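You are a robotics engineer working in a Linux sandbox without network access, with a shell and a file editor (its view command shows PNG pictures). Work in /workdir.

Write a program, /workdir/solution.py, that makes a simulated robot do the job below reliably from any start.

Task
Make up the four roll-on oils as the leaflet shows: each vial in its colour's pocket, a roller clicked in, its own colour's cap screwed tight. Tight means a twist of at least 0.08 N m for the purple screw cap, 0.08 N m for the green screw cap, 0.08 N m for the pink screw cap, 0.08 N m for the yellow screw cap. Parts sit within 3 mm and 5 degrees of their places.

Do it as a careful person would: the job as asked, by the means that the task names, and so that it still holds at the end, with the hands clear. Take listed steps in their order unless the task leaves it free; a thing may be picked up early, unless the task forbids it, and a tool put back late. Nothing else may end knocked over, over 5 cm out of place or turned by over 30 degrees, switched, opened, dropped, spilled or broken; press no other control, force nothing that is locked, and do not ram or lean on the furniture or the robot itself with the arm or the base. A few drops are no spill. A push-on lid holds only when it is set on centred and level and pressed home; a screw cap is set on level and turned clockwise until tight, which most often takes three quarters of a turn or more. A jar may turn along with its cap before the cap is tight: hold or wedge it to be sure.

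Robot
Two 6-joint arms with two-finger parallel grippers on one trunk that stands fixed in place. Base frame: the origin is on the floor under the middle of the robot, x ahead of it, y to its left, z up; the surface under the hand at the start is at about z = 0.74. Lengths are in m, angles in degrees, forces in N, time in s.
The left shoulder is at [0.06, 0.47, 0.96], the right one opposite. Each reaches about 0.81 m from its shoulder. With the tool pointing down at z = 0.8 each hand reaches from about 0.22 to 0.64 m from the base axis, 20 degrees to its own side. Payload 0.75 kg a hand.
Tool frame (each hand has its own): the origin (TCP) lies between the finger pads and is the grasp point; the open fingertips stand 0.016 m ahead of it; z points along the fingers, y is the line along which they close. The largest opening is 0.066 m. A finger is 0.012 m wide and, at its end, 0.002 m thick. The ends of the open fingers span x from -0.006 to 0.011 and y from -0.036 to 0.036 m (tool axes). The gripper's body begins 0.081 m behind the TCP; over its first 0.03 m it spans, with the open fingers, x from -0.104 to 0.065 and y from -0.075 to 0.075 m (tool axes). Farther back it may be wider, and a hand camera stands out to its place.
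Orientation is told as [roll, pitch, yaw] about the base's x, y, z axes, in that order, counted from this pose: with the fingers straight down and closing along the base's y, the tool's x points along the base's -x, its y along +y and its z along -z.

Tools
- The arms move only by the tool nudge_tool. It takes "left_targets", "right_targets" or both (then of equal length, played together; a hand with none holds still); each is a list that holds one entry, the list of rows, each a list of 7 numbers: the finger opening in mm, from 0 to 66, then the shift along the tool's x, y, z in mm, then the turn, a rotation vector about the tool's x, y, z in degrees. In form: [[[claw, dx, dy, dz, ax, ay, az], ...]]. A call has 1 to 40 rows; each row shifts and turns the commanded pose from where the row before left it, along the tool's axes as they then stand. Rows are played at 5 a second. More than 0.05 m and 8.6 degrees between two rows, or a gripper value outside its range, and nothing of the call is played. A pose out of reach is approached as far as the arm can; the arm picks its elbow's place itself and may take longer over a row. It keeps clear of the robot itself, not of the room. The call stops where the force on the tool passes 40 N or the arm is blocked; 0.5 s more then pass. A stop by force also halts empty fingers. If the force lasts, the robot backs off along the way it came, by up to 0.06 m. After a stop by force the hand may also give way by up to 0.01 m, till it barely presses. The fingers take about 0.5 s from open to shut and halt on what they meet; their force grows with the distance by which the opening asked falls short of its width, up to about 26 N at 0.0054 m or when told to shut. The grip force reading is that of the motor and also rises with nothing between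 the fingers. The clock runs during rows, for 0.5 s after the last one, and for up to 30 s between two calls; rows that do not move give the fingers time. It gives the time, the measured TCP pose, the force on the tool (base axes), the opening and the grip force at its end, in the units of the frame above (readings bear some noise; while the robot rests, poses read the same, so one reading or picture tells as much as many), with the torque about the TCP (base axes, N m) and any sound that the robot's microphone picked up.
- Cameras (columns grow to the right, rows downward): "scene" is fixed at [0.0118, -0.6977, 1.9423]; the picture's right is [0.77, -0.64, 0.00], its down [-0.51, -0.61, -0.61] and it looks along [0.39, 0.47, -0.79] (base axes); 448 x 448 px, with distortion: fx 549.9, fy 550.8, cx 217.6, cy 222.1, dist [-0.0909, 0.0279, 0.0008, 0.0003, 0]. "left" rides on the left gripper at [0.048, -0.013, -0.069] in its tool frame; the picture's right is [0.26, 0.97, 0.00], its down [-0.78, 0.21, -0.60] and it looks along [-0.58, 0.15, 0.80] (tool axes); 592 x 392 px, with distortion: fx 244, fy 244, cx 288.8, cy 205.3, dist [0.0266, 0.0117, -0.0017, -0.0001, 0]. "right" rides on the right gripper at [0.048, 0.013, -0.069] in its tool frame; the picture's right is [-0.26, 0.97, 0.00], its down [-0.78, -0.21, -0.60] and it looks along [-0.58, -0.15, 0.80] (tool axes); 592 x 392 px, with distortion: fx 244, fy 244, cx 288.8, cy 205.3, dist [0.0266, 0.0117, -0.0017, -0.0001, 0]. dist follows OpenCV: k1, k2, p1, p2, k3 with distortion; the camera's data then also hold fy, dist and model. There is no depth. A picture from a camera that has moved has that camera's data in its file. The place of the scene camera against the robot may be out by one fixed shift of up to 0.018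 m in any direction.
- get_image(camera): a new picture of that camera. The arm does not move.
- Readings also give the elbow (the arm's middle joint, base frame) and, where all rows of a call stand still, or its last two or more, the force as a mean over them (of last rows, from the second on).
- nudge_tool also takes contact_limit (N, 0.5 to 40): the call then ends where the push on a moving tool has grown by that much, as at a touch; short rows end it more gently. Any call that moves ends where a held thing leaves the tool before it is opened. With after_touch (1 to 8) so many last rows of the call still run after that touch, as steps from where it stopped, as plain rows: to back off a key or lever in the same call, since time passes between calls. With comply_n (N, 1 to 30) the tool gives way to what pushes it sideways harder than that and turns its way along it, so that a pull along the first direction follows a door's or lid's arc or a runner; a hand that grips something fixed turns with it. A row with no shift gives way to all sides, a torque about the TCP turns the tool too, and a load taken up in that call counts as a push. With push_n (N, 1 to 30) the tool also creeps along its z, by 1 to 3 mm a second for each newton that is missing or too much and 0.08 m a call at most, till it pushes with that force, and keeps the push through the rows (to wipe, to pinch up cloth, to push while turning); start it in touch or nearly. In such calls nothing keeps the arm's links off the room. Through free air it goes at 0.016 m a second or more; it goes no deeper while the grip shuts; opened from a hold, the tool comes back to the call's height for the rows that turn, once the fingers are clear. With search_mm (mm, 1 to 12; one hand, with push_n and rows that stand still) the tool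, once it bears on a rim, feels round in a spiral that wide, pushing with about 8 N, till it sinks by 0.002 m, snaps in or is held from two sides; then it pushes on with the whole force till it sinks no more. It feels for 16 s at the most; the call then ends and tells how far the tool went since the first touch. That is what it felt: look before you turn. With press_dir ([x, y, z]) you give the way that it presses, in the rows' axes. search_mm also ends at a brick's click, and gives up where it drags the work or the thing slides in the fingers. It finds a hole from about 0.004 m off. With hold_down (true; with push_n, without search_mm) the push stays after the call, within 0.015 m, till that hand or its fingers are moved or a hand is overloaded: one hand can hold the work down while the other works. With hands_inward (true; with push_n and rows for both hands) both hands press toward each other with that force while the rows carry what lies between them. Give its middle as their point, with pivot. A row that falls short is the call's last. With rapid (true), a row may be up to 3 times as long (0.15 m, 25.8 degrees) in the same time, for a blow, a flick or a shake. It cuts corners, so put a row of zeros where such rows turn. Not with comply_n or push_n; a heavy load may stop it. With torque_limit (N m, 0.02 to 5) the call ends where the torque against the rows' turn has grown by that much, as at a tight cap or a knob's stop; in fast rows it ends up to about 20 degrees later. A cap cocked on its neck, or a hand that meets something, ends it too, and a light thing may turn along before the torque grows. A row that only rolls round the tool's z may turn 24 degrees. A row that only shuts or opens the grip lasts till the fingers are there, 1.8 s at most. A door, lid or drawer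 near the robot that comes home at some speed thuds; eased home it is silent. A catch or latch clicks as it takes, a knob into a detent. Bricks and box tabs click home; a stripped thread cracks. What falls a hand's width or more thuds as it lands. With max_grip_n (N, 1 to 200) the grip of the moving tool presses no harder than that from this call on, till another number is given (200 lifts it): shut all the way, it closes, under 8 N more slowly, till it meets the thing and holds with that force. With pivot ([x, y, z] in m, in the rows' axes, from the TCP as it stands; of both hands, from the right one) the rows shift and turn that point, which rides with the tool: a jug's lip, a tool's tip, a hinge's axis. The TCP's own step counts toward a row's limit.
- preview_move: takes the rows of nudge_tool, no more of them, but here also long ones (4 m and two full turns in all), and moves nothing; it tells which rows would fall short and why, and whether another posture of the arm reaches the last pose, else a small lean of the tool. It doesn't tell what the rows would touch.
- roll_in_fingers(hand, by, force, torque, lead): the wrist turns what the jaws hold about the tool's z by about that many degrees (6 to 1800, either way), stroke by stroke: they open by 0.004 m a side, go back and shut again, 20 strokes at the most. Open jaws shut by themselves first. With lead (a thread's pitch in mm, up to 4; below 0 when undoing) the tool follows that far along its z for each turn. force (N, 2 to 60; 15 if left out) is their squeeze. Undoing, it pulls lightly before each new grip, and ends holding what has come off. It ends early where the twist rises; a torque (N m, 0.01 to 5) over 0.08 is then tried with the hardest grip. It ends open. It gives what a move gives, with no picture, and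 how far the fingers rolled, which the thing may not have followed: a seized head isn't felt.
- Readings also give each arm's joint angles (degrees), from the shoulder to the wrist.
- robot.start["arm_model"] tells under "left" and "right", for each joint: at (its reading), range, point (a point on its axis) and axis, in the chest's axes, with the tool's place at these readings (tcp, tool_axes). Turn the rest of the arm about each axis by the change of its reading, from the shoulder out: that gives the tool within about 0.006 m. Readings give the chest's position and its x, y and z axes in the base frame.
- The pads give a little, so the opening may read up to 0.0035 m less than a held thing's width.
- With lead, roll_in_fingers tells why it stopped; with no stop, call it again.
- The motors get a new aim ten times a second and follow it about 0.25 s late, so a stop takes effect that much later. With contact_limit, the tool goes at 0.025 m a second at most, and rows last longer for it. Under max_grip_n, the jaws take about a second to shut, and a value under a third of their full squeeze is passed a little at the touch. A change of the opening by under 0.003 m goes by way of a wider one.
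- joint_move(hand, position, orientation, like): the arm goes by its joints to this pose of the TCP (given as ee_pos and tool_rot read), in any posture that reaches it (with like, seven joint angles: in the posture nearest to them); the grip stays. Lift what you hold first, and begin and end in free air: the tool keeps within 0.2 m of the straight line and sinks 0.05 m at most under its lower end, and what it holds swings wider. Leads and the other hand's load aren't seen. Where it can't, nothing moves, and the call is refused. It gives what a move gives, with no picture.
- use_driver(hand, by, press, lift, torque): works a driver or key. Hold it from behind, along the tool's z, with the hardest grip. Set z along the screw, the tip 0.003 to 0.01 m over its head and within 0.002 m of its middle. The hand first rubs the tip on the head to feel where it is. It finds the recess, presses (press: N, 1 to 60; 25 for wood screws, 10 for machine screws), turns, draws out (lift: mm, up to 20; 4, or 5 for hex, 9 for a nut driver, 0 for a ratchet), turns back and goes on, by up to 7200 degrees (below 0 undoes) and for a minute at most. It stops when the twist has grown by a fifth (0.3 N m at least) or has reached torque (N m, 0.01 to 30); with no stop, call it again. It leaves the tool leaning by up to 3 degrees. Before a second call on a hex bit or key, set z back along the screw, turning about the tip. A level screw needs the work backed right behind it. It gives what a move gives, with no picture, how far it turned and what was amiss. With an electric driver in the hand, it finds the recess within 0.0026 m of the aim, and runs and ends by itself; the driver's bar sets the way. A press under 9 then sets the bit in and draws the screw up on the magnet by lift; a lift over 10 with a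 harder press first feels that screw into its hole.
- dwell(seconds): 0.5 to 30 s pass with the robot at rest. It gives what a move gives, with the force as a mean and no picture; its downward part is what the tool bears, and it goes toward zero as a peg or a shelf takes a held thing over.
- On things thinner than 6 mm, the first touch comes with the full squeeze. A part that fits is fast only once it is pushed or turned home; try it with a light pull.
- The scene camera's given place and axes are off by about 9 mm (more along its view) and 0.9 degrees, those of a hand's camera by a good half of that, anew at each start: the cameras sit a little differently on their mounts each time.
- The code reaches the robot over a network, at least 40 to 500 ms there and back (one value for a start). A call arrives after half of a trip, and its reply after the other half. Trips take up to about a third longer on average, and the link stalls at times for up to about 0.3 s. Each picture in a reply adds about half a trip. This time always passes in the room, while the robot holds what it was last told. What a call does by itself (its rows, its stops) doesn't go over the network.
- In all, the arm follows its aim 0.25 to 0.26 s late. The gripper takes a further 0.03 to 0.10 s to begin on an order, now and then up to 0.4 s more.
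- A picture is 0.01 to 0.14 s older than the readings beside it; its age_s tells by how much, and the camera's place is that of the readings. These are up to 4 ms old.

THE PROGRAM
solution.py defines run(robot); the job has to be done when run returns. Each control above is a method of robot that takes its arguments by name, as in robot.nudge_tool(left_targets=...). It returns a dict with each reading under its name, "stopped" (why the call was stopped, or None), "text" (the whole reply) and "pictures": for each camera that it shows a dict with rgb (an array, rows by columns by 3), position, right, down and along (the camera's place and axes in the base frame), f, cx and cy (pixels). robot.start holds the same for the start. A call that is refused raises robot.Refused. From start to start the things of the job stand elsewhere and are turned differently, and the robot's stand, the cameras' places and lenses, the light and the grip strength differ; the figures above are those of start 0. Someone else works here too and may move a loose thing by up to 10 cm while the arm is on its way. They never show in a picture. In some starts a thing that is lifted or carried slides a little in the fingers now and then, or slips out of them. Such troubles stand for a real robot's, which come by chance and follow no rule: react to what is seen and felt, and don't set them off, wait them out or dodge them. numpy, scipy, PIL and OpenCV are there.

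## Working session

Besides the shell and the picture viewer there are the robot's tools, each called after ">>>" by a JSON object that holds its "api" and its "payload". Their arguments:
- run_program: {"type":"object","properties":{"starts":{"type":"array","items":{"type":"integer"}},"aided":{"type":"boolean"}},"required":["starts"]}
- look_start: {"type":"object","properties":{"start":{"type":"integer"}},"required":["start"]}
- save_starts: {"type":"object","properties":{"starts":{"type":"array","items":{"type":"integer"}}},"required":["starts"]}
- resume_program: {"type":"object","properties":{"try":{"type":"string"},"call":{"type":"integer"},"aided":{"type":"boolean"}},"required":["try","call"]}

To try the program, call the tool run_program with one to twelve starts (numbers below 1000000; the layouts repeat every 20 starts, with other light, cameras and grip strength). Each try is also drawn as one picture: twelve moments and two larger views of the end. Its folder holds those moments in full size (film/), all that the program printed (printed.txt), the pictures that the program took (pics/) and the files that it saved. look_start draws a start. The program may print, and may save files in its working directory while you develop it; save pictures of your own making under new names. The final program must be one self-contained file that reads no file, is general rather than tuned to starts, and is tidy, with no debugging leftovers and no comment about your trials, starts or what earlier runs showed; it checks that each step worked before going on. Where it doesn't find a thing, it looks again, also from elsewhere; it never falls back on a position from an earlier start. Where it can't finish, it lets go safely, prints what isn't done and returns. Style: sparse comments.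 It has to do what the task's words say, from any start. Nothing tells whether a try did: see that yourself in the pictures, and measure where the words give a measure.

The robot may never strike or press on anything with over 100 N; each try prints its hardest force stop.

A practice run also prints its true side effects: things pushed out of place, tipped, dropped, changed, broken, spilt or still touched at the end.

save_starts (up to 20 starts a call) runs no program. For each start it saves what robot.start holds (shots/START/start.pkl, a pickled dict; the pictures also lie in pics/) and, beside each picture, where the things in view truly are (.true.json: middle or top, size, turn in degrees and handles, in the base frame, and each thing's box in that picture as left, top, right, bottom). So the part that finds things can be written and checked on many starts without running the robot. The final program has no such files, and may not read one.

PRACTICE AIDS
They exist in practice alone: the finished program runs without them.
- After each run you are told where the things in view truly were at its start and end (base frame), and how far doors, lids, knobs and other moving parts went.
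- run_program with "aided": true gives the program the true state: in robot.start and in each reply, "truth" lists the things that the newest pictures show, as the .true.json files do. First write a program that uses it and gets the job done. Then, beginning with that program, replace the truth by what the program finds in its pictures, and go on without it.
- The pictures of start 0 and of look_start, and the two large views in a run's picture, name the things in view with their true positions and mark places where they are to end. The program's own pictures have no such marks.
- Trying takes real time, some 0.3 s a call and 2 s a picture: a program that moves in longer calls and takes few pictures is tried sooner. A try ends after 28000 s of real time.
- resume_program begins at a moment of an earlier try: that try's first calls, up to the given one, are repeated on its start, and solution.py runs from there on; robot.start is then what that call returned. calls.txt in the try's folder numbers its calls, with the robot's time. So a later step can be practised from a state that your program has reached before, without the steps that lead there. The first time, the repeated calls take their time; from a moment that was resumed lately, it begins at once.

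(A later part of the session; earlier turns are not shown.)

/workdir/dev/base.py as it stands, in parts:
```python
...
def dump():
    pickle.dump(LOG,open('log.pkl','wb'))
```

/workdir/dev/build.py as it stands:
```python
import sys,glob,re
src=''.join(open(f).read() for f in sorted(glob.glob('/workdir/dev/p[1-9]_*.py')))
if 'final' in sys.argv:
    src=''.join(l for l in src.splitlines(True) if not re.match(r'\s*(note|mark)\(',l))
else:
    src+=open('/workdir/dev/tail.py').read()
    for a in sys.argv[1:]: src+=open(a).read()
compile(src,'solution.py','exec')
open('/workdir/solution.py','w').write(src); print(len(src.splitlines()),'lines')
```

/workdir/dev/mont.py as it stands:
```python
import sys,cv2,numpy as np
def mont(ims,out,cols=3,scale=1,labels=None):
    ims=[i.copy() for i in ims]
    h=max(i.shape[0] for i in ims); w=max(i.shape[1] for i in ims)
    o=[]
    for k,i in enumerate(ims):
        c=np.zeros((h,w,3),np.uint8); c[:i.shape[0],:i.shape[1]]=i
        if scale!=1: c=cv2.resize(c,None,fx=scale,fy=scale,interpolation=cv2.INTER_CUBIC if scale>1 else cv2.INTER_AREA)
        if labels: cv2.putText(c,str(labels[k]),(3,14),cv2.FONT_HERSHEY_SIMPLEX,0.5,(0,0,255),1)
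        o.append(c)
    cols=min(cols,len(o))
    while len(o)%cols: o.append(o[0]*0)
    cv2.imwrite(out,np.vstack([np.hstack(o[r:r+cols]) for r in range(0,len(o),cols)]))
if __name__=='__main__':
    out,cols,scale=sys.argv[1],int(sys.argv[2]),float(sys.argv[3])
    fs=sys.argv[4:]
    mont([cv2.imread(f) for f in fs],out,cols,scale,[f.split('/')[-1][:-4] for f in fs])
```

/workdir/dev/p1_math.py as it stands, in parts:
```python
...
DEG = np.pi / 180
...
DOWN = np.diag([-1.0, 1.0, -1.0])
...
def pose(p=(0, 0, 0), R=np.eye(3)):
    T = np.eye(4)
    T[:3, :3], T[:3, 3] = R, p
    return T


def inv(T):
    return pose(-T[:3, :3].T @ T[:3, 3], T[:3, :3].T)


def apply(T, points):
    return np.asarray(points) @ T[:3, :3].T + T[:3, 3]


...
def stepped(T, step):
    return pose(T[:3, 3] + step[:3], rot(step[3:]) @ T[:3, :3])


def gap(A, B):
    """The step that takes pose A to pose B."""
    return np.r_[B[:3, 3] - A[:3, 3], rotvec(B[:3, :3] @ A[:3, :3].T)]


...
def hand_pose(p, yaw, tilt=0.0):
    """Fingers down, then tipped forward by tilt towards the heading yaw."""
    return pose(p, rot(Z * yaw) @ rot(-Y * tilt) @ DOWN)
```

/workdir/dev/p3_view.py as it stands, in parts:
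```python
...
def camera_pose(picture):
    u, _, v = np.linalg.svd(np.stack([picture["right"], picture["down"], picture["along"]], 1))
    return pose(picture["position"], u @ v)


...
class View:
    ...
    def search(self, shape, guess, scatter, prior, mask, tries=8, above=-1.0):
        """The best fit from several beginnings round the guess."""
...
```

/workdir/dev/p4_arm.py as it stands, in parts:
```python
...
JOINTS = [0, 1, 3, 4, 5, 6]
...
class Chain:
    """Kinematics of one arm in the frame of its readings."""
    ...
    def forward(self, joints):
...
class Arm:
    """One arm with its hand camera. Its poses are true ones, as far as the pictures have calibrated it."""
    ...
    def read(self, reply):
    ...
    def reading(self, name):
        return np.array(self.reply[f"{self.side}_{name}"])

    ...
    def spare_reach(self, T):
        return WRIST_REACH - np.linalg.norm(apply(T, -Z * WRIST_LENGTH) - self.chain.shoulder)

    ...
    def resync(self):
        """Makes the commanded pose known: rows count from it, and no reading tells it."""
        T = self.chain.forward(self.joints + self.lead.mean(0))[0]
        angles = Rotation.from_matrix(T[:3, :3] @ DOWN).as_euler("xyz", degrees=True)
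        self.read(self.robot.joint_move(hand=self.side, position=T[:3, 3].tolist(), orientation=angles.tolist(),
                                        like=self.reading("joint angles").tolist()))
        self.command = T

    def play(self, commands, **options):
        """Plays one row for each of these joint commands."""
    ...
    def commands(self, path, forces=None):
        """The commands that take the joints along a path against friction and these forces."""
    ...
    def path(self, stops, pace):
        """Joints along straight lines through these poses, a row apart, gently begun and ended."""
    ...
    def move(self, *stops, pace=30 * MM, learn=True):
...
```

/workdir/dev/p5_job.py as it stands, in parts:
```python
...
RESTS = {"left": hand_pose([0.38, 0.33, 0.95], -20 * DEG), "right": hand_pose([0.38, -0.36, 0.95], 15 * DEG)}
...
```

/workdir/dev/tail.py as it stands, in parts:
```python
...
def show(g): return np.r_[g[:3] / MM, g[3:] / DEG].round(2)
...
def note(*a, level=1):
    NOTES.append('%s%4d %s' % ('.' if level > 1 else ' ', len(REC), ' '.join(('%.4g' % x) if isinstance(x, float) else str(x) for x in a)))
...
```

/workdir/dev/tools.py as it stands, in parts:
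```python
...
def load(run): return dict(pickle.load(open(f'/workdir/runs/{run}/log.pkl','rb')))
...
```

```bash
cd /workdir; cat runs/008_start13/notes.txt | cut -c1-230 | head -70; cat > dev/mk.py <<'EOF'
import sys,pickle,cv2,numpy as np,re,glob
sys.path.insert(0,'/workdir/dev')
from mont import mont
# mk.py run pattern cols scale [x0 y0 x1 y1]
ims=[];lab=[]
for run in sorted(glob.glob('/workdir/runs/'+sys.argv[1])):
    for n,b in pickle.load(open(run+'/marks.pkl','rb')):
        if re.search(sys.argv[2],n):
            i=cv2.imdecode(np.frombuffer(b,np.uint8),1)
            if len(sys.argv)>5:
                x0,y0,x1,y1=[2*int(a) for a in sys.argv[5:9]]; i=i[y0:y1,x0:x1]
            ims.append(i); lab.append(run.split('start')[-1]+' '+n[:-4])
print(len(ims)); mont(ims[:36],'/workdir/my/a.png',int(sys.argv[3]),float(sys.argv[4]),lab)
EOF
python3 dev/mk.py 008_start13 . 2 .6
```

```text
.   2 move left miss [ 1.8  -1.2   5.2  -0.24 -0.66 -0.  ] [-0.09  0.4   0.56  0.05 -0.26 -0.1 ] [0. 0. 1. 1. 0. 0.]
.   3 move left miss [ 0.5   0.    0.1  -0.03 -0.09 -0.1 ] [ 0.03 -0.01  0.04  0.01  0.08  0.13] [0. 1. 1. 1. 0. 0.]
    7 mount left 0.985 [ 3.03 -5.99  5.73  0.39 -0.43  0.06]
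.   9 move right miss [-0.4  -1.1   0.3   0.08 -0.29  0.1 ] [ 0.14  0.34 -0.35  0.02  0.31  0.24] [0. 1. 1. 1. 0. 0.]
.  10 move right miss [-0.9  -0.4   0.4   0.1   0.03  0.1 ] [ 0.07  0.21 -0.17 -0.11 -0.03  0.21] [1. 1. 0. 1. 1. 1.]
   14 mount right 0.995 [ 0.82 -4.2   6.07 -0.07 -0.12  0.06]
.  15 move right miss [-1.24  1.16 -2.97 -0.23  0.45  0.03] [-0.14 -0.5   0.43 -0.08 -0.43 -0.11] [1. 1. 0. 1. 1. 0.]
   16   block 1 286 307 [0.17 8.88 0.65 2.21 1.27 1.38]
   16    calibrate right miss [-0.9  -2.2  -1.53] sd [11.87  2.73  2.79] [0.37 0.2  0.27] offsets [ 0.    0.04  0.04 -2.56  0.09 -0.51]
   16 block at [ 0.57 -0.09] -86.7 spare -0.1874
   16 drag 0.01535 yellow [ 0.29 -0.11  0.77]
.  17 move right miss [-0.92  0.   -3.29 -0.21  0.36 -0.14] [-0.05 -0.39  0.16  0.03 -0.18 -0.2 ] [0. 1. 0. 1. 0. 1.]
   18   block 0 191 198 [ 0.33  1.59 -0.16 -0.48  0.18  0.02]
   18    calibrate right miss [ 0.16  0.53 -0.21] sd [1.2  0.38 0.42] [0.32 0.17 0.24] offsets [ 0.    0.12 -0.02 -2.14 -0.24 -1.38]
.  20 move right miss [-0.33 -1.7  -3.84 -0.18  0.36  0.  ] [ 0.14 -0.38  0.04 -0.05 -0.05  0.16] [1. 1. 0. 0. 0. 1.]
.  21 move right miss [-1.61 -0.67 -5.52 -0.34  0.26  0.09] [-0.08 -0.33 -0.39  0.17  0.32 -0.03] [1. 0. 1. 0. 0. 1.]
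.  22 move right miss [ 0.29 -0.78 -2.41 -0.2  -0.01 -0.02] [ 0.02 -0.26  0.05  0.19  0.11 -0.04] [0. 0. 0. 1. 1. 0.]
.  23 move right miss [-1.42 -0.8  -3.86 -0.14  0.49  0.02] [ 0.04 -0.33 -0.07 -0.15 -0.1   0.1 ] [1. 0. 1. 1. 1. 0.]
.  24 move right miss [-0.3  -0.09 -1.04 -0.08  0.18 -0.  ] [-0.   -0.19  0.2  -0.02 -0.2   0.  ] [1. 0. 0. 0. 0. 1.]
.  25 move right miss [-0.15 -0.29 -0.31 -0.1   0.05  0.06] [-0.   -0.04  0.03  0.06 -0.09  0.04] [0.5 1.  0.  0.  0.  0.5]
   26 haul [ 8.3  -4.57  8.22  0.09 -1.35 -0.62] [ 0.48  0.51  0.26  0.57  0.18 -0.21] [10.2  2.6 -0.6]
   27 haul [ 7.91 -2.18 10.03  0.53 -1.2  -0.15] [0.93 1.16 0.59 0.78 0.23 0.04] [9.4 0.2 2.9]
   28 haul [ 5.55  3.16 10.59  0.91 -1.46 -0.31] [ 0.95  1.97  0.78  1.    0.6  -0.31] [12.7  2.   6.7]
   29 haul [ 7.25  3.77 10.29  1.26 -1.15  0.1 ] [1.2  2.58 1.38 0.78 0.75 0.15] [15.   5.1  9. ]
   30 haul [ 7.83 -1.67  8.41  0.33 -1.06 -0.32] [1.67 3.24 1.66 1.31 0.6  0.04] [17.9  2.  11.9]
   31 haul [ 2.75  1.18  7.69  0.94 -0.48 -0.95] [ 1.87  4.07  1.51  1.08  0.74 -0.38] [14.7  1.6 16.1]
   32 haul [ 9.85  1.3   7.47  0.78 -0.95 -0.76] [ 2.5   4.5   2.16  1.43  0.61 -0.6 ] [20.2  0.4 25.9]
   33 STOPPED right time: 62.4
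left_ee_pos: [0.3796, 0.3301, 0.9521]
left_tool_rot: [0.2, -0.4, -20.2]
left_contact_force: [0.6, -0.2, 1.2]
left_mean force: [0.46, 0.02, 0.12]
left_torque: [0.07, 0.1, -0.01]
left_opening: 0.0662
left_gripper_force: 0.1
left_joint angles: [23.7, 1.4, 0.0, 109.3, -0.2, 68.8, 3.5]
left_elbow: [0.1208, 0.4424, 1.2579]
right_ee_pos: [0.2867, -0.1054, 0.7779]
right_tool_rot: [1.3, -5.0, 55.0]
right_contact_force: [-1.1, -0.8, 0.1]
right_mean force: [20.73, 0.93, 33.03]
right_torque: [0.08, -0.05, 0.01]
right_opening: 0.0001
right_gripper_force: 0.1
right_joint angles: [57.6, 29.9, 0.0,
   34 Traceback (most recent call last):
  File "solution.py", line 986, in run
    (globals().get('experiment') or _run)(Recorder(robot))
    ~~~~~~~~~~~~~~~~~~~~~~~~~~~~~~~~~~~~~^^^^^^^^^^^^^^^^^
  File "solution.py", line 957, in run
    Job(robot).do()
    ~~~~~~~~~~~~~^^
  File "solution.py", line 947, in do
    self.bring_block()
    ~~~~~~~~~~~~~~~~^^
  File "solution.py", line 864, in bring_block
    arm.haul([self.poking(p) for p in [*stops, goal, goal]])
    ~~~~~~~~^^^^^^^^^^^^^^^^^^^^^^^^^^^^^^^^^^^^^^^^^^^^^^^^
  File "solution.py", line 656, in haul
    self.play([joints + load for joints in commands + commands[-1:] * 3])
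    ~~~~~~~~~^^^^^^^^^^^^^^^^^^^^^^^^^^^^^^^^^^^^^^^^^^^^^^^^^^^^^^^^^^^^
  File "solution.py", line 605, in play
    raise Trouble(f"the {self.side} arm was stopped: {stopped}")
<run_path>.Trouble: the right arm was stopped: stopped in row 10 (right hand): the force on the tool passed its limit at 40 N (the readings are from after the stop); the commanded pose is now the measured one

2
```

View /workdir/my/a.png

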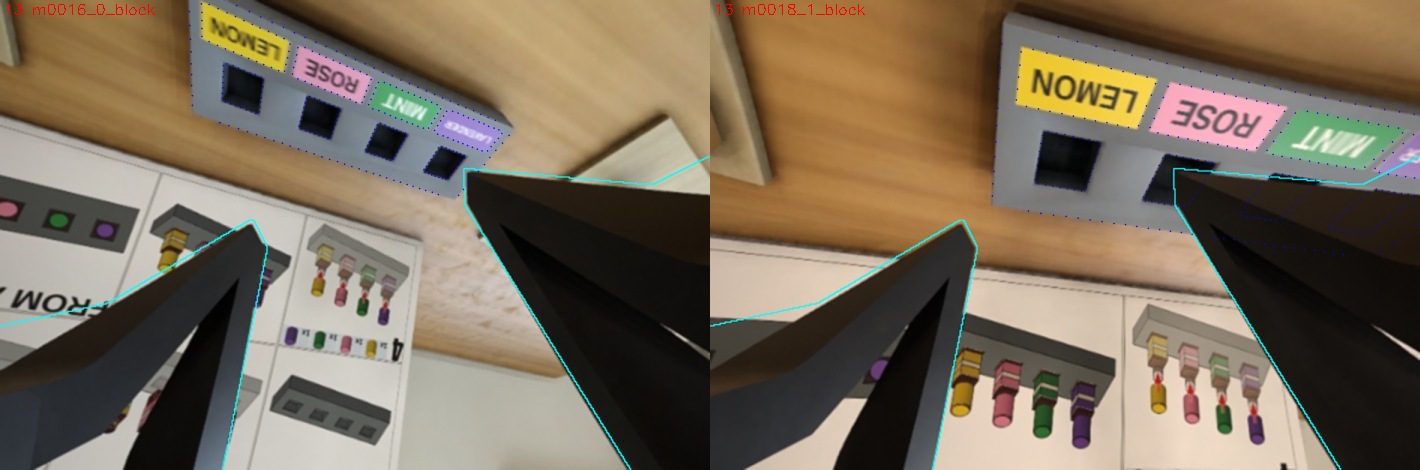

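```bash
cd /workdir; cat > dev/x1.py <<'EOF'

def experiment(robot):
    rng=np.random.default_rng(1); D=[]
    for side in ('left','right'):
        arm=Arm(robot,side); arm.resync(); arm.move(RESTS[side],learn=False)
        for k in range(14):
            while True:
                h=rng.uniform(-.9,.3) if side=='left' else rng.uniform(-.1,1.0); r=rng.uniform(.42,.68)
                p=arm.chain.shoulder+[r*np.cos(h),r*np.sin(h),0]; p[2]=rng.uniform(.86,.92)
                T=hand_pose(p,h+rng.uniform(-.4,.4),rng.uniform(0,.45))
                if arm.spare_reach(T)>0.008 and p[0]<.63: break
            for d,pace in((np.zeros(6),.03),(np.r_[0,0,-.02,0,0,0],.008),(rng.normal(size=6)*.0015*[1,1,1,3,3,3],.005),(rng.normal(size=6)*.0015*[1,1,1,3,3,3],.005)):
                T=stepped(T,d)
                try: path=arm.path([T],pace)
                except Trouble: continue
                c,rising=arm.commands(path); q0=arm.joints
                arm.play(c+c[-1:]*3); q1=arm.joints
                arm.play([path[-1]+arm.lead.mean(0)]*5)
                D.append((side,q0,path[-1],c[-1],rising,q1,arm.joints,np.array(path)))
        arm.move(RESTS[side],learn=False)
    pickle.dump(D,open('D.pkl','wb'))
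EOF
python3 dev/build.py dev/x1.py
```

```text
1013 lines
```

>>> {"api": "run_program", "payload": {"starts": [13,3], "aided": true}}

```text
start 13: the program ran to its end; ended at 444 s after 230 calls; force stops 0; side effects: none; picture: runs/009_start13/film.png
truly, at the start (base frame, m): slate filling block middle [0.562, -0.074, 0.754], turned -84.0 degrees; lavender oil vial middle [0.607, 0.193, 0.784], turned -99.0 degrees; mint oil vial middle [0.542, 0.294, 0.784], turned -99.0 degrees; rose oil vial middle [0.621, 0.282, 0.784], turned -99.0 degrees; lemon oil vial middle [0.528, 0.205, 0.784], turned -99.0 degrees; roller ball middle [0.606, -0.323, 0.764], turned -97.0 degrees; purple screw cap middle [0.514, -0.413, 0.763], turned -97.0 degrees; roller ball middle [0.599, -0.372, 0.764], turned -97.0 degrees; green screw cap middle [0.527, -0.31, 0.763], turned -97.0 degrees; roller ball middle [0.593, -0.422, 0.764], turned -97.0 degrees; pink screw cap middle [0.507, -0.464, 0.763], turned -97.0 degrees; roller ball middle [0.587, -0.471, 0.764], turned -97.0 degrees; yellow screw cap middle [0.52, -0.361, 0.763], turned -97.0 degrees; roller board middle [0.547, -0.391, 0.751], turned -97.0 degrees
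truly, at the end (base frame, m): slate filling block middle [0.562, -0.074, 0.754], turned -84.0 degrees; lavender oil vial middle [0.607, 0.193, 0.784], turned -99.0 degrees; mint oil vial middle [0.542, 0.294, 0.784], turned -99.0 degrees; rose oil vial middle [0.621, 0.282, 0.784], turned -99.0 degrees; lemon oil vial middle [0.528, 0.205, 0.784], turned -99.0 degrees; roller ball middle [0.606, -0.323, 0.764], turned -97.0 degrees; purple screw cap middle [0.514, -0.413, 0.763], turned -97.0 degrees; roller ball middle [0.599, -0.372, 0.764], turned -97.0 degrees; green screw cap middle [0.527, -0.31, 0.763], turned -97.0 degrees; roller ball middle [0.593, -0.422, 0.764], turned -97.0 degrees; pink screw cap middle [0.507, -0.464, 0.763], turned -97.0 degrees; roller ball middle [0.587, -0.471, 0.764], turned -97.0 degrees; yellow screw cap middle [0.52, -0.361, 0.763], turned -97.0 degrees; roller board middle [0.547, -0.391, 0.751], turned -97.0 degrees; oil bottle board middle [0.564, 0.245, 0.744], turned -99.0 degrees

start 3: the program ran to its end; ended at 522 s after 230 calls; force stops 0; side effects: none; picture: runs/009_start3/film.png
truly, at the start (base frame, m): slate filling block middle [0.585, -0.022, 0.754], turned -86.0 degrees; lavender oil vial middle [0.624, 0.198, 0.784], turned -92.0 degrees; mint oil vial middle [0.548, 0.291, 0.784], turned -92.0 degrees; rose oil vial middle [0.628, 0.288, 0.784], turned -92.0 degrees; lemon oil vial middle [0.544, 0.201, 0.784], turned -92.0 degrees; roller ball middle [0.608, -0.314, 0.764], turned -90.0 degrees; purple screw cap middle [0.528, -0.414, 0.763], turned -90.0 degrees; roller ball middle [0.608, -0.364, 0.764], turned -90.0 degrees; green screw cap middle [0.528, -0.31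, 0.763], turned -90.0 degrees; roller ball middle [0.608, -0.414, 0.764], turned -90.0 degrees; pink screw cap middle [0.528, -0.466, 0.763], turned -90.0 degrees; roller ball middle [0.608, -0.464, 0.764], turned -90.0 degrees; yellow screw cap middle [0.528, -0.362, 0.763], turned -90.0 degrees; roller board middle [0.558, -0.389, 0.751], turned -90.0 degrees; oil bottle board middle [0.576, 0.245, 0.744], turned -92.0 degrees
truly, at the end (base frame, m): slate filling block middle [0.585, -0.022, 0.754], turned -86.0 degrees; lavender oil vial middle [0.624, 0.198, 0.784], turned -92.0 degrees; mint oil vial middle [0.548, 0.291, 0.784], turned -92.0 degrees; rose oil vial middle [0.628, 0.288, 0.784], turned -92.0 degrees; lemon oil vial middle [0.544, 0.201, 0.784], turned -92.0 degrees; roller ball middle [0.608, -0.314, 0.764], turned -90.0 degrees; purple screw cap middle [0.528, -0.414, 0.763], turned -90.0 degrees; roller ball middle [0.608, -0.364, 0.764], turned -90.0 degrees; green screw cap middle [0.528, -0.31, 0.763], turned -90.0 degrees; roller ball middle [0.608, -0.414, 0.764], turned -90.0 degrees; pink screw cap middle [0.528, -0.466, 0.763], turned -90.0 degrees; roller ball middle [0.608, -0.464, 0.764], turned -90.0 degrees; yellow screw cap middle [0.528, -0.362, 0.763], turned -90.0 degrees; roller board middle [0.558, -0.389, 0.751], turned -90.0 degrees; oil bottle board middle [0.576, 0.245, 0.744], turned -92.0 degrees
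```

```bash
cd /workdir; cat > dev/env.py <<'EOF'
import sys,pickle,json,glob,os
sys.path.insert(0,'/workdir/dev')
from tools import bgr,zoom,mont,pic
for f in sorted(glob.glob('/workdir/dev/p[1-9]_*.py')): exec(compile(open(f).read(),f,'exec'))
exec(open('/workdir/dev/tail.py').read())
def rec(run): return pickle.load(open(f'/workdir/runs/{run}/rec.pkl','rb'))
def truth(r,n): return [t for t in r.get('truth',[]) if n in t['name']]
EOF
cat > dev/c1.py <<'EOF'
exec(open('/workdir/dev/env.py').read())
np.set_printoptions(precision=3)
for run in ('009_start13','009_start3'):
  st,_=rec(run); D=pickle.load(open(f'runs/{run}/D.pkl','rb'))
  for side in ('left','right'):
    ch=Chain(st,side); print(run,side)
    for j in range(6):
        A=[];y=[];rel=[];big=[]
        for sd,q0,qt,c,ri,q1,q2,path in D:
            if sd!=side or ri[j]==.5: continue
            d=2*ri[j]-1
            if d*(q1[j]-q0[j])<.03*DEG and abs(path[-1][j]-path[0][j])<.5*DEG: continue
            s=np.sign(np.diff(path[:,j]));
            if (s!=s[-1]).any(): continue
            T,J=ch.forward(q1); W=apply(T,-Z*.2); lt=-J[2,j]; lw=-(J[2,j]+np.cross(J[3:,j],W-T[:3,3])[2])
            A.append([1,d,lt,lw,d*lw]); y.append((c-q1)[j]/DEG); rel.append(d*(q2-q1)[j]/DEG); big.append(abs(q1-q0)[j]/DEG)
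        A=np.array(A);y=np.array(y)
        cols=[0,1,2,3,4] if j in(1,2) else [0,1,2] if j in(3,4) else [0,1]
        k=np.linalg.lstsq(A[:,cols],y,rcond=None)[0]; r=y-A[:,cols]@k
        big=np.array(big); print('  ',j,len(y),k,'rms %.3f'%r.std(),'relax %.3f+-%.3f'%(np.mean(rel),np.std(rel)),'big/small %.3f %.3f'%((r*A[:,1])[big>1].mean(),(r*A[:,1])[big<.4].mean()), 'lever',A[:,3].min().round(2),A[:,3].max().round(2))
EOF
python3 dev/c1.py
```

```text
009_start13 left
   0 50 [-0.037  0.137] rms 0.089 relax -0.002+-0.034 big/small -0.022 0.012 lever -0.0 -0.0
   1 44 [-0.075  0.864  0.208 -2.885  0.856] rms 0.180 relax 0.023+-0.040 big/small -0.029 0.028 lever 0.38 0.56
   2 49 [-0.761  1.047 -1.419  2.903 -2.106] rms 0.324 relax 0.084+-0.173 big/small -0.061 0.134 lever 0.23 0.3
   3 45 [0.034 0.081 5.727] rms 0.168 relax -0.006+-0.165 big/small -0.068 0.050 lever 0.0 0.0
   4 45 [-0.079  0.222  1.216] rms 0.280 relax 0.060+-0.267 big/small -0.023 0.204 lever -0.0 -0.0
   5 48 [-0.022  0.17 ] rms 0.221 relax 0.052+-0.183 big/small -0.000 0.060 lever -0.0 0.0
009_start13 right
   0 51 [0.021 0.113] rms 0.085 relax -0.009+-0.040 big/small -0.006 -0.000 lever -0.0 -0.0
   1 44 [ 0.094  0.585 -1.191 -2.037  1.307] rms 0.138 relax 0.014+-0.033 big/small 0.031 -0.020 lever 0.42 0.55
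   2 46 [ 0.081 -0.742 -0.241 -1.193  4.056] rms 0.183 relax 0.011+-0.115 big/small -0.006 0.077 lever 0.25 0.3
   3 46 [ 0.065  0.103 -5.502] rms 0.143 relax 0.004+-0.146 big/small 0.052 0.004 lever -0.0 0.0
   4 50 [-0.019  0.166 -1.125] rms 0.190 relax -0.018+-0.196 big/small 0.034 0.024 lever -0.0 -0.0
   5 46 [-0.015  0.162] rms 0.231 relax 0.030+-0.159 big/small -0.027 0.049 lever 0.0 0.0
009_start3 left
   0 50 [0.006 0.106] rms 0.065 relax -0.006+-0.027 big/small -0.032 0.012 lever -0.0 -0.0
   1 49 [-0.163  0.631 -3.376  1.038  0.95 ] rms 0.172 relax 0.007+-0.044 big/small -0.022 0.035 lever 0.38 0.56
   2 46 [-2.28   0.339  6.003 -0.764  0.112] rms 0.375 relax 0.011+-0.200 big/small -0.003 0.075 lever 0.23 0.3
   3 44 [ 0.009  0.113 -2.418] rms 0.147 relax -0.007+-0.143 big/small -0.073 0.056 lever -0.0 -0.0
   4 47 [ 0.415  0.249 -2.828] rms 0.344 relax -0.022+-0.275 big/small -0.014 0.107 lever -0.0 -0.0
   5 49 [0.022 0.135] rms 0.181 relax -0.020+-0.143 big/small 0.020 0.023 lever -0.0 0.0
009_start3 right
   0 54 [0.036 0.109] rms 0.083 relax -0.022+-0.060 big/small 0.029 -0.007 lever -0.0 -0.0
   1 46 [ 0.01   0.845  0.285 -3.292  0.714] rms 0.107 relax 0.041+-0.035 big/small -0.008 0.033 lever 0.42 0.55
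   2 49 [-0.007 -0.227 -2.522  1.424  2.354] rms 0.211 relax 0.067+-0.148 big/small -0.017 0.019 lever 0.25 0.3
   3 49 [ 0.031  0.096 -0.887] rms 0.151 relax -0.047+-0.165 big/small 0.049 0.016 lever -0.0 -0.0
   4 50 [-0.061  0.14  -0.822] rms 0.188 relax 0.024+-0.189 big/small 0.048 -0.008 lever -0.0 -0.0
   5 50 [0.015 0.113] rms 0.224 relax 0.012+-0.210 big/small -0.042 0.029 lever 0.0 0.0
```

```bash
cd /workdir; cat > dev/c2.py <<'EOF'
exec(open('/workdir/dev/env.py').read())
np.set_printoptions(precision=3)
def rd(r,side): return pose(r[side+'_ee_pos'],Rotation.from_euler('xyz',r[side+'_tool_rot'],degrees=True).as_matrix()@DOWN)
for run in ('009_start13','009_start3'):
  st,R=rec(run)
  for side in ('left','right'):
    ch=Chain(st,side); G=[];Q=[];Tt=[]
    for n,kw,r in R:
        if side+'_targets' in kw:
            q=np.radians(r[side+'_joint angles'])[JOINTS]; G.append(show(gap(ch.forward(q)[0],rd(r,side)))); Q.append(q/DEG); Tt.append(rd(r,side))
    G=np.array(G); print(run,side,G.mean(0),G.std(0))
    Q=np.array(Q); print('  relax dq',np.std(Q[1::2][1:]-Q[2::2][:len(Q[1::2])-1],0).round(2),np.std(Q[2::2]-Q[1:-1:2],0), 'dT',np.std([show(gap(a,b)) for a,b in zip(Tt[1::2],Tt[2::2])],0))
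st,R=rec('009_start13')
for n,kw,r in R[2:14]: print(r['time'],r['left_ee_pos'],r['left_tool_rot'],r['left_joint angles'],'|',r['right_ee_pos'],r['right_tool_rot'],r['right_joint angles'])
st,R=rec('008_start13')
for n,kw,r in R:
    if n=='get_image':
        s=kw['camera']; print(s,show(gap(inv(rd(st,s))@camera_pose(st['pictures'][s]),inv(rd(last,s))@camera_pose(r['pictures'][s]))),r['pictures'][s]['position'],r['pictures'][s]['along'])
    else: last=r
EOF
python3 dev/c2.py
```

```text
009_start13 left [-0.091 -0.299  0.259 -0.005  0.004 -0.   ] [0.249 0.277 0.326 0.043 0.055 0.051]
  relax dq [14.79  9.57 14.66  1.99  9.55 11.09] [0.044 0.041 0.188 0.15  0.256 0.166] dT [0.498 0.381 0.791 0.132 0.156 0.135]
009_start13 right [ 0.095 -0.195  0.248  0.006 -0.004 -0.004] [0.25  0.279 0.328 0.04  0.056 0.054]
  relax dq [11.73  6.31  8.54  2.8   5.28  9.89] [0.052 0.035 0.111 0.139 0.165 0.128] dT [0.437 0.423 0.515 0.117 0.12  0.112]
009_start3 left [ 0.09   0.053 -0.067  0.004 -0.009 -0.007] [0.235 0.263 0.309 0.045 0.047 0.052]
  relax dq [14.81  9.55 14.62  1.98  9.47 11.07] [0.035 0.039 0.206 0.127 0.26  0.119] dT [0.515 0.367 1.023 0.107 0.161 0.101]
009_start3 right [ 0.081  0.076 -0.056  0.006  0.009 -0.001] [0.233 0.28  0.34  0.045 0.056 0.055]
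  relax dq [11.74  6.34  8.48  2.83  5.3   9.94] [0.074 0.053 0.136 0.165 0.189 0.204] dT [0.506 0.528 0.703 0.124 0.152 0.163]
9.3 [0.6196, 0.4751, 0.8774] [0.2, -7.6, 13.3] [0.2, 41.3, 0.0, 62.4, -2.1, 69.1, 14.1] | [0.3705, -0.3133, 1.0744] [-0.2, 0.5, 0.1] [26.7, -1.8, 0.0, 89.4, 0.1, 93.0, 26.6]
10.9 [0.6194, 0.4746, 0.8778] [0.2, -7.5, 13.3] [0.2, 41.3, 0.0, 62.3, -2.1, 69.3, 14.1] | [0.3705, -0.3133, 1.0744] [-0.2, 0.5, 0.1] [26.7, -1.8, 0.0, 89.4, 0.1, 93.0, 26.6]
12.9 [0.619, 0.4729, 0.8584] [0.1, -7.4, 13.2] [0.3, 42.4, 0.0, 64.1, -2.0, 66.4, 14.2] | [0.3705, -0.3133, 1.0744] [-0.2, 0.5, 0.1] [26.7, -1.8, 0.0, 89.4, 0.1, 93.0, 26.6]
14.5 [0.6193, 0.4729, 0.8583] [0.0, -7.5, 13.6] [0.3, 42.4, 0.0, 64.1, -2.0, 66.3, 14.6] | [0.3705, -0.3133, 1.0744] [-0.2, 0.5, 0.1] [26.7, -1.8, 0.0, 89.4, 0.1, 93.0, 26.6]
16.1 [0.6216, 0.4734, 0.861] [-0.2, -7.9, 13.6] [0.2, 42.4, 0.0, 63.6, -1.8, 66.3, 14.4] | [0.3705, -0.3133, 1.0744] [-0.2, 0.5, 0.1] [26.7, -1.8, 0.0, 89.4, 0.1, 93.0, 26.6]
17.7 [0.6212, 0.4734, 0.86] [-0.2, -7.9, 13.6] [0.3, 42.3, 0.0, 63.9, -1.8, 66.1, 14.4] | [0.3705, -0.3133, 1.0744] [-0.2, 0.5, 0.1] [26.7, -1.8, 0.0, 89.4, 0.1, 93.0, 26.6]
19.3 [0.6187, 0.4744, 0.8568] [-1.1, -7.6, 13.8] [-0.2, 42.1, 0.0, 64.8, -0.8, 65.4, 13.7] | [0.3705, -0.3133, 1.0744] [-0.2, 0.5, 0.1] [26.7, -1.8, 0.0, 89.4, 0.1, 93.0, 26.6]
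20.9 [0.6185, 0.4746, 0.8573] [-1.0, -7.6, 13.7] [-0.2, 42.1, 0.0, 64.8, -0.9, 65.6, 13.8] | [0.3705, -0.3133, 1.0744] [-0.2, 0.5, 0.1] [26.7, -1.8, 0.0, 89.4, 0.1, 93.0, 26.6]
24.9 [0.4484, 0.2219, 0.9176] [-0.1, -2.7, -31.8] [32.6, 22.1, 0.0, 87.0, 0.0, 68.2, 0.7] | [0.3705, -0.3133, 1.0744] [-0.2, 0.5, 0.1] [26.7, -1.8, 0.0, 89.4, 0.1, 93.0, 26.6]
26.5 [0.4491, 0.2215, 0.9179] [-0.1, -3.0, -31.8] [32.5, 22.1, 0.0, 87.1, 0.0, 67.9, 0.7] | [0.3705, -0.3133, 1.0744] [-0.2, 0.5, 0.1] [26.7, -1.8, 0.0, 89.4, 0.1, 93.0, 26.6]
28.8 [0.4497, 0.2214, 0.8983] [-0.1, -3.2, -31.8] [32.5, 23.4, 0.0, 88.9, 0.0, 64.5, 0.7] | [0.3705, -0.3133, 1.0744] [-0.2, 0.5, 0.1] [26.7, -1.8, 0.0, 89.4, 0.1, 93.0, 26.6]
30.3 [0.4497, 0.2214, 0.8982] [-0.1, -3.2, -31.8] [32.5, 23.4, 0.0, 88.9, 0.0, 64.5, 0.7] | [0.3705, -0.3133, 1.0744] [-0.2, 0.5, 0.1] [26.7, -1.8, 0.0, 89.4, 0.1, 93.0, 26.6]
left [ 0.41  0.4   0.21  0.01 -0.02  0.01] [0.331 0.335 1.02 ] [ 0.596 -0.054 -0.801]
left [0.51 0.25 0.33 0.03 0.01 0.03] [0.331 0.335 1.02 ] [ 0.595 -0.055 -0.802]
right [-0.21  0.05  0.5  -0.03 -0.07  0.  ] [ 0.329 -0.36   1.021] [ 0.595  0.003 -0.804]
right [-0.23  0.08  0.41 -0.05 -0.06  0.01] [ 0.329 -0.36   1.021] [ 0.596  0.003 -0.803]
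right [-0.61 -0.09  0.26 -0.04 -0.07  0.03] [ 0.474 -0.127  0.987] [ 0.665  0.329 -0.671]
right [-0.15  0.28  0.49 -0.03  0.02  0.08] [ 0.518 -0.18   0.894] [ 0.652  0.224 -0.724]
```

```bash
cd /workdir; cat > dev/x2.py <<'EOF'

def experiment(robot):
    arm=Arm(robot,'right'); arm.resync(); arm.move(hand_pose([.4,-.2,.9],.7),learn=False)
    def pr(t): note(t,arm.reading('joint angles')[JOINTS],(arm.joints-q0)/DEG,show(gap(T0,arm.pose)))
    q0=arm.joints; T0=arm.pose
    for n,d in((1,0),(6,0),(1,.01),(6,.01),(1,.3)):
        for k in range(8):
            arm.read(robot.nudge_tool(right_targets=[[[66,d*(-1)**k,0,0,0,0,0]]*n])); pr('n%d d%g'%(n,d))
    for k in range(4): arm.read(robot.dwell(seconds=2)); pr('dwell')
    for k in range(6): arm.resync(); pr('resync')
EOF
python3 dev/build.py dev/x2.py
```

```text
1002 lines
```

>>> {"api": "run_program", "payload": {"starts": [13], "aided": true}}

```text
start 13: the program ran to its end; ended at 67 s after 52 calls; force stops 0; side effects: none; picture: runs/010_start13/film.png
truly, at the start (base frame, m): slate filling block middle [0.562, -0.074, 0.754], turned -84.0 degrees; lavender oil vial middle [0.607, 0.193, 0.784], turned -99.0 degrees; mint oil vial middle [0.542, 0.294, 0.784], turned -99.0 degrees; rose oil vial middle [0.621, 0.282, 0.784], turned -99.0 degrees; lemon oil vial middle [0.528, 0.205, 0.784], turned -99.0 degrees; roller ball middle [0.606, -0.323, 0.764], turned -97.0 degrees; purple screw cap middle [0.514, -0.413, 0.763], turned -97.0 degrees; roller ball middle [0.599, -0.372, 0.764], turned -97.0 degrees; green screw cap middle [0.527, -0.31, 0.763], turned -97.0 degrees; roller ball middle [0.593, -0.422, 0.764], turned -97.0 degrees; pink screw cap middle [0.507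, -0.464, 0.763], turned -97.0 degrees; roller ball middle [0.587, -0.471, 0.764], turned -97.0 degrees; yellow screw cap middle [0.52, -0.361, 0.763], turned -97.0 degrees; roller board middle [0.547, -0.391, 0.751], turned -97.0 degrees
truly, at the end (base frame, m): slate filling block middle [0.562, -0.074, 0.754], turned -84.0 degrees; lavender oil vial middle [0.607, 0.193, 0.784], turned -99.0 degrees; mint oil vial middle [0.542, 0.294, 0.784], turned -99.0 degrees; rose oil vial middle [0.621, 0.282, 0.784], turned -99.0 degrees; lemon oil vial middle [0.528, 0.205, 0.784], turned -99.0 degrees; roller ball middle [0.606, -0.323, 0.764], turned -97.0 degrees; purple screw cap middle [0.514, -0.413, 0.763], turned -97.0 degrees; roller ball middle [0.599, -0.372, 0.764], turned -97.0 degrees; green screw cap middle [0.527, -0.31, 0.763], turned -97.0 degrees; roller ball middle [0.593, -0.422, 0.764], turned -97.0 degrees; pink screw cap middle [0.507, -0.464, 0.763], turned -97.0 degrees; roller ball middle [0.587, -0.471, 0.764], turned -97.0 degrees; yellow screw cap middle [0.52, -0.361, 0.763], turned -97.0 degrees; roller board middle [0.547, -0.391, 0.751], turned -97.0 degrees; roll-on set leaflet middle [0.776, -0.131, 0.873], turned -86.0 degrees
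```

```bash
cd /workdir; cat runs/010_start13/notes.txt | cut -c1-170
```

```text
.   2 move right miss [-0.5   1.1   0.3   0.06 -0.08  0.09] [-0.15  0.03  0.01 -0.    0.06 -0.06] [1. 1. 0. 1. 0. 0.]
    3 n1 d0 [38.6 20.3 93.5  0.1 66.2 -1.7] [-0.01  0.01 -0.03 -0.    0.02 -0.01] [ 0.1 -0.   0.1 -0.  -0.  -0. ]
    4 n1 d0 [38.6 20.3 93.5  0.1 66.2 -1.7] [-0.02  0.01 -0.06  0.    0.05 -0.02] [0.2 0.  0.2 0.  0.  0. ]
    5 n1 d0 [38.6 20.3 93.5  0.  66.2 -1.7] [-0.02  0.   -0.07  0.    0.07 -0.02] [ 0.2 -0.   0.3  0.   0.   0. ]
    6 n1 d0 [38.5 20.3 93.4  0.  66.3 -1.7] [-0.02  0.02 -0.09  0.    0.07 -0.02] [ 0.3 -0.   0.3  0.   0.   0. ]
    7 n1 d0 [38.5 20.2 93.4  0.  66.3 -1.7] [-0.02  0.01 -0.1  -0.    0.09  0.08] [ 0.3  0.   0.4 -0.  -0.  -0.1]
    8 n1 d0 [38.5 20.2 93.4  0.  66.3 -1.7] [-0.03  0.02 -0.13 -0.    0.11  0.07] [ 0.4  0.   0.5 -0.  -0.  -0.1]
    9 n1 d0 [38.5 20.2 93.4  0.  66.3 -1.7] [-0.07  0.05 -0.18 -0.    0.13  0.03] [ 0.7 -0.1  0.5 -0.   0.  -0.1]
   10 n1 d0 [38.5 20.2 93.4  0.  66.3 -1.7] [-0.08  0.06 -0.2  -0.    0.14  0.02] [ 0.8 -0.1  0.5 -0.   0.  -0.1]
   11 n6 d0 [38.5 20.2 93.4  0.  66.3 -1.7] [-0.1  -0.01 -0.12  0.    0.02  0.  ] [ 0.9  -0.2   0.6   0.06 -0.08 -0.1 ]
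   12 n6 d0 [38.5 20.2 93.4  0.  66.3 -1.7] [-0.1  -0.01 -0.13  0.    0.04  0.  ] [ 0.9  -0.2   0.7   0.06 -0.08 -0.1 ]
   13 n6 d0 [38.5 20.2 93.4  0.  66.3 -1.7] [-0.1  -0.01 -0.16  0.    0.06 -0.01] [ 1.   -0.2   0.8   0.06 -0.08 -0.1 ]
   14 n6 d0 [38.5 20.2 93.4  0.  66.3 -1.7] [-0.12 -0.01 -0.17  0.    0.08 -0.02] [ 1.1  -0.3   0.9   0.06 -0.08 -0.1 ]
   15 n6 d0 [38.5 20.2 93.4  0.  66.3 -1.7] [-0.12 -0.02 -0.18  0.    0.1  -0.02] [ 1.1  -0.3   1.    0.06 -0.08 -0.1 ]
   16 n6 d0 [38.5 20.2 93.4  0.  66.3 -1.7] [-0.11 -0.04 -0.17  0.    0.11 -0.02] [ 1.   -0.3   1.1   0.06 -0.08 -0.1 ]
   17 n6 d0 [38.5 20.2 93.4  0.  66.3 -1.7] [-0.11 -0.05 -0.17  0.    0.12 -0.02] [ 1.   -0.3   1.2   0.06 -0.08 -0.1 ]
   18 n6 d0 [38.5 20.2 93.4  0.  66.3 -1.7] [-0.12 -0.06 -0.16  0.    0.12 -0.03] [ 1.   -0.4   1.2   0.06 -0.08 -0.1 ]
   19 n1 d0.01 [38.5 20.2 93.4  0.  66.3 -1.7] [-0.13 -0.05 -0.19  0.    0.14 -0.03] [ 1.1  -0.4   1.3   0.06 -0.08 -0.1 ]
   20 n1 d0.01 [38.5 20.2 93.4  0.  66.3 -1.7] [-0.13 -0.05 -0.19  0.    0.14 -0.03] [ 1.1  -0.4   1.3   0.06 -0.08 -0.1 ]
   21 n1 d0.01 [38.5 20.2 93.4  0.  66.3 -1.7] [-0.13 -0.05 -0.19  0.    0.14 -0.03] [ 1.1  -0.4   1.3   0.06 -0.08 -0.1 ]
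   22 n1 d0.01 [38.5 20.2 93.4  0.  66.3 -1.7] [-0.13 -0.05 -0.19  0.    0.14 -0.03] [ 1.1  -0.4   1.3   0.06 -0.08 -0.1 ]
   23 n1 d0.01 [38.5 20.2 93.4  0.  66.3 -1.7] [-0.13 -0.06 -0.2   0.    0.16 -0.03] [ 1.1  -0.4   1.4   0.06 -0.08 -0.1 ]
   24 n1 d0.01 [38.5 20.2 93.4  0.  66.3 -1.7] [-0.13 -0.06 -0.2   0.    0.16 -0.03] [ 1.1  -0.4   1.4   0.06 -0.08 -0.1 ]
   25 n1 d0.01 [38.5 20.1 93.4  0.  66.3 -1.7] [-0.13 -0.06 -0.2   0.    0.16 -0.03] [ 1.1  -0.4   1.4   0.06 -0.08 -0.1 ]
   26 n1 d0.01 [38.5 20.1 93.4  0.  66.3 -1.7] [-0.13 -0.06 -0.2   0.    0.16 -0.03] [ 1.1  -0.4   1.4   0.06 -0.08 -0.1 ]
   27 n6 d0.01 [38.5 20.1 93.4  0.  66.3 -1.7] [-0.13 -0.07 -0.21  0.    0.17 -0.03] [ 1.1  -0.4   1.5   0.06 -0.08 -0.1 ]
   28 n6 d0.01 [38.5 20.1 93.4  0.  66.3 -1.7] [-0.15 -0.13 -0.11  0.01  0.04 -0.06] [ 1.2  -0.5   1.5   0.13 -0.15 -0.1 ]
   29 n6 d0.01 [38.4 20.1 93.4  0.  66.3 -1.7] [-0.15 -0.13 -0.12  0.01  0.06 -0.06] [ 1.2  -0.5   1.6   0.13 -0.15 -0.1 ]
   30 n6 d0.01 [38.4 20.1 93.4  0.  66.3 -1.7] [-0.15 -0.13 -0.12  0.01  0.06 -0.06] [ 1.2  -0.5   1.6   0.13 -0.15 -0.1 ]
   31 n6 d0.01 [38.4 20.1 93.4  0.  66.3 -1.7] [-0.15 -0.13 -0.12  0.01  0.06 -0.06] [ 1.2  -0.5   1.6   0.13 -0.15 -0.1 ]
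   32 n6 d0.01 [38.4 20.1 93.4  0.  66.3 -1.7] [-0.15 -0.14 -0.13  0.01  0.07 -0.06] [ 1.2  -0.5   1.7   0.13 -0.15 -0.1 ]
   33 n6 d0.01 [38.4 20.1 93.4  0.  66.3 -1.7] [-0.15 -0.14 -0.13  0.01  0.07 -0.06] [ 1.2  -0.5   1.7   0.13 -0.15 -0.1 ]
   34 n6 d0.01 [38.4 20.1 93.4  0.  66.3 -1.7] [-0.15 -0.14 -0.13  0.01  0.07 -0.06] [ 1.2  -0.5   1.7   0.13 -0.15 -0.1 ]
   35 n1 d0.3 [38.4 20.1 93.4  0.  66.3 -1.7] [-0.15 -0.14 -0.13  0.01  0.07 -0.06] [ 1.2  -0.5   1.7   0.13 -0.15 -0.1 ]
   36 n1 d0.3 [38.4 20.1 93.4  0.  66.3 -1.7] [-0.16 -0.15 -0.12  0.01  0.07 -0.07] [ 1.2  -0.6   1.7   0.13 -0.15 -0.1 ]
   37 n1 d0.3 [38.4 20.1 93.4  0.  66.3 -1.7] [-0.16 -0.15 -0.12  0.01  0.07 -0.07] [ 1.2  -0.6   1.7   0.13 -0.15 -0.1 ]
   38 n1 d0.3 [38.4 20.1 93.4  0.  66.3 -1.7] [-0.15 -0.16 -0.09  0.01  0.06 -0.06] [ 1.1  -0.6   1.7   0.13 -0.15 -0.1 ]
   39 n1 d0.3 [38.5 20.1 93.4  0.  66.3 -1.7] [-0.14 -0.15 -0.11  0.01  0.06 -0.05] [ 1.1  -0.5   1.7   0.13 -0.15 -0.1 ]
   40 n1 d0.3 [38.5 20.1 93.4  0.  66.3 -1.7] [-0.14 -0.18 -0.1   0.01  0.07 -0.04] [ 1.   -0.5   1.8   0.13 -0.15 -0.1 ]
   41 n1 d0.3 [38.5 20.1 93.4  0.  66.3 -1.7] [-0.14 -0.17 -0.09  0.01  0.06 -0.04] [ 1.   -0.5   1.7   0.13 -0.15 -0.1 ]
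   42 n1 d0.3 [38.5 20.1 93.4  0.  66.3 -1.7] [-0.14 -0.19 -0.05  0.01  0.04 -0.04] [ 0.9  -0.6   1.7   0.13 -0.15 -0.1 ]
   43 dwell [38.5 20.1 93.4  0.  66.3 -1.7] [-0.14 -0.2  -0.06  0.01  0.06 -0.04] [ 0.9  -0.6   1.8   0.13 -0.15 -0.1 ]
   44 dwell [38.5 20.1 93.4  0.  66.3 -1.7] [-0.15 -0.19 -0.09  0.01  0.08 -0.05] [ 1.   -0.6   1.9   0.13 -0.15 -0.1 ]
   45 dwell [38.5 20.1 93.4  0.  66.3 -1.7] [-0.14 -0.19 -0.12  0.01  0.11 -0.04] [ 1.   -0.5   2.    0.13 -0.15 -0.1 ]
   46 dwell [38.5 20.  93.4  0.  66.3 -1.7] [-0.14 -0.2  -0.13  0.01  0.12 -0.04] [ 1.   -0.5   2.1   0.13 -0.15 -0.1 ]
   47 resync [38.5 20.  93.4  0.  66.3 -1.7] [-0.14 -0.18 -0.15  0.01  0.13 -0.05] [ 1.1  -0.5   2.1   0.13 -0.15 -0.1 ]
   48 resync [38.5 20.  93.4  0.  66.3 -1.7] [-0.14 -0.19 -0.16  0.01  0.15 -0.05] [ 1.1  -0.5   2.2   0.13 -0.15 -0.1 ]
   49 resync [38.5 20.  93.4  0.  66.3 -1.7] [-0.15 -0.19 -0.19  0.01  0.17 -0.06] [ 1.2  -0.5   2.3   0.13 -0.15 -0.1 ]
   50 resync [38.5 20.  93.4  0.  66.4 -1.7] [-0.15 -0.19 -0.19  0.01  0.19 -0.06] [ 1.2  -0.5   2.4   0.13 -0.15 -0.1 ]
   51 resync [38.5 20.  93.4  0.  66.4 -1.7] [-0.15 -0.19 -0.19  0.01  0.19 -0.06] [ 1.2  -0.5   2.4   0.13 -0.15 -0.1 ]
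   52 resync [38.5 20.  93.4  0.  66.4 -1.7] [-0.15 -0.2  -0.2   0.01  0.2  -0.06] [ 1.2  -0.5   2.5   0.13 -0.15 -0.1 ]
```

```bash
cd /workdir; cat > dev/x2.py <<'EOF'

def experiment(robot):
    arm=Arm(robot,'right'); arm.resync(); arm.move(hand_pose([.4,-.2,.9],.7),learn=False)
    def pr(t): note(t,((arm.joints-q0)/DEG))
    q0=arm.joints; c0=q0+arm.lead.mean(0)
    for name,d in(('sh',np.r_[0,.9,0,0,0,0]*DEG),('all',np.ones(6)*2*DEG)):
      for n in (1,6):
        c=c0
        for k in range(8):
            c1=c0+d*(-1)**k
            arm.play(list(np.linspace(c,c1,n+1)[1:])+[c1]*4); c=c1; pr('%s n%d'%(name,n))
EOF
python3 dev/build.py dev/x2.py
```

```text
1003 lines
```

>>> {"api": "run_program", "payload": {"starts": [13], "aided": true}}

```text
start 13: the program ran to its end; ended at 73 s after 34 calls; force stops 0; side effects: none; picture: runs/011_start13/film.png
truly, at the start (base frame, m): slate filling block middle [0.562, -0.074, 0.754], turned -84.0 degrees; lavender oil vial middle [0.607, 0.193, 0.784], turned -99.0 degrees; mint oil vial middle [0.542, 0.294, 0.784], turned -99.0 degrees; rose oil vial middle [0.621, 0.282, 0.784], turned -99.0 degrees; lemon oil vial middle [0.528, 0.205, 0.784], turned -99.0 degrees; roller ball middle [0.606, -0.323, 0.764], turned -97.0 degrees; purple screw cap middle [0.514, -0.413, 0.763], turned -97.0 degrees; roller ball middle [0.599, -0.372, 0.764], turned -97.0 degrees; green screw cap middle [0.527, -0.31, 0.763], turned -97.0 degrees; roller ball middle [0.593, -0.422, 0.764], turned -97.0 degrees; pink screw cap middle [0.507, -0.464, 0.763], turned -97.0 degrees; roller ball middle [0.587, -0.471, 0.764], turned -97.0 degrees; yellow screw cap middle [0.52, -0.361, 0.763],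 turned -97.0 degrees; roller board middle [0.547, -0.391, 0.751], turned -97.0 degrees
truly, at the end (base frame, m): slate filling block middle [0.562, -0.074, 0.754], turned -84.0 degrees; lavender oil vial middle [0.607, 0.193, 0.784], turned -99.0 degrees; mint oil vial middle [0.542, 0.294, 0.784], turned -99.0 degrees; rose oil vial middle [0.621, 0.282, 0.784], turned -99.0 degrees; lemon oil vial middle [0.528, 0.205, 0.784], turned -99.0 degrees; roller ball middle [0.606, -0.323, 0.764], turned -97.0 degrees; purple screw cap middle [0.514, -0.413, 0.763], turned -97.0 degrees; roller ball middle [0.599, -0.372, 0.764], turned -97.0 degrees; green screw cap middle [0.527, -0.31, 0.763], turned -97.0 degrees; roller ball middle [0.593, -0.422, 0.764], turned -97.0 degrees; pink screw cap middle [0.507, -0.464, 0.763], turned -97.0 degrees; roller ball middle [0.587, -0.471, 0.764], turned -97.0 degrees; yellow screw cap middle [0.52, -0.361, 0.763], turned -97.0 degrees; roller board middle [0.547, -0.391, 0.751], turned -97.0 degrees; roll-on set leaflet middle [0.776, -0.131, 0.873], turned -86.0 degrees
```

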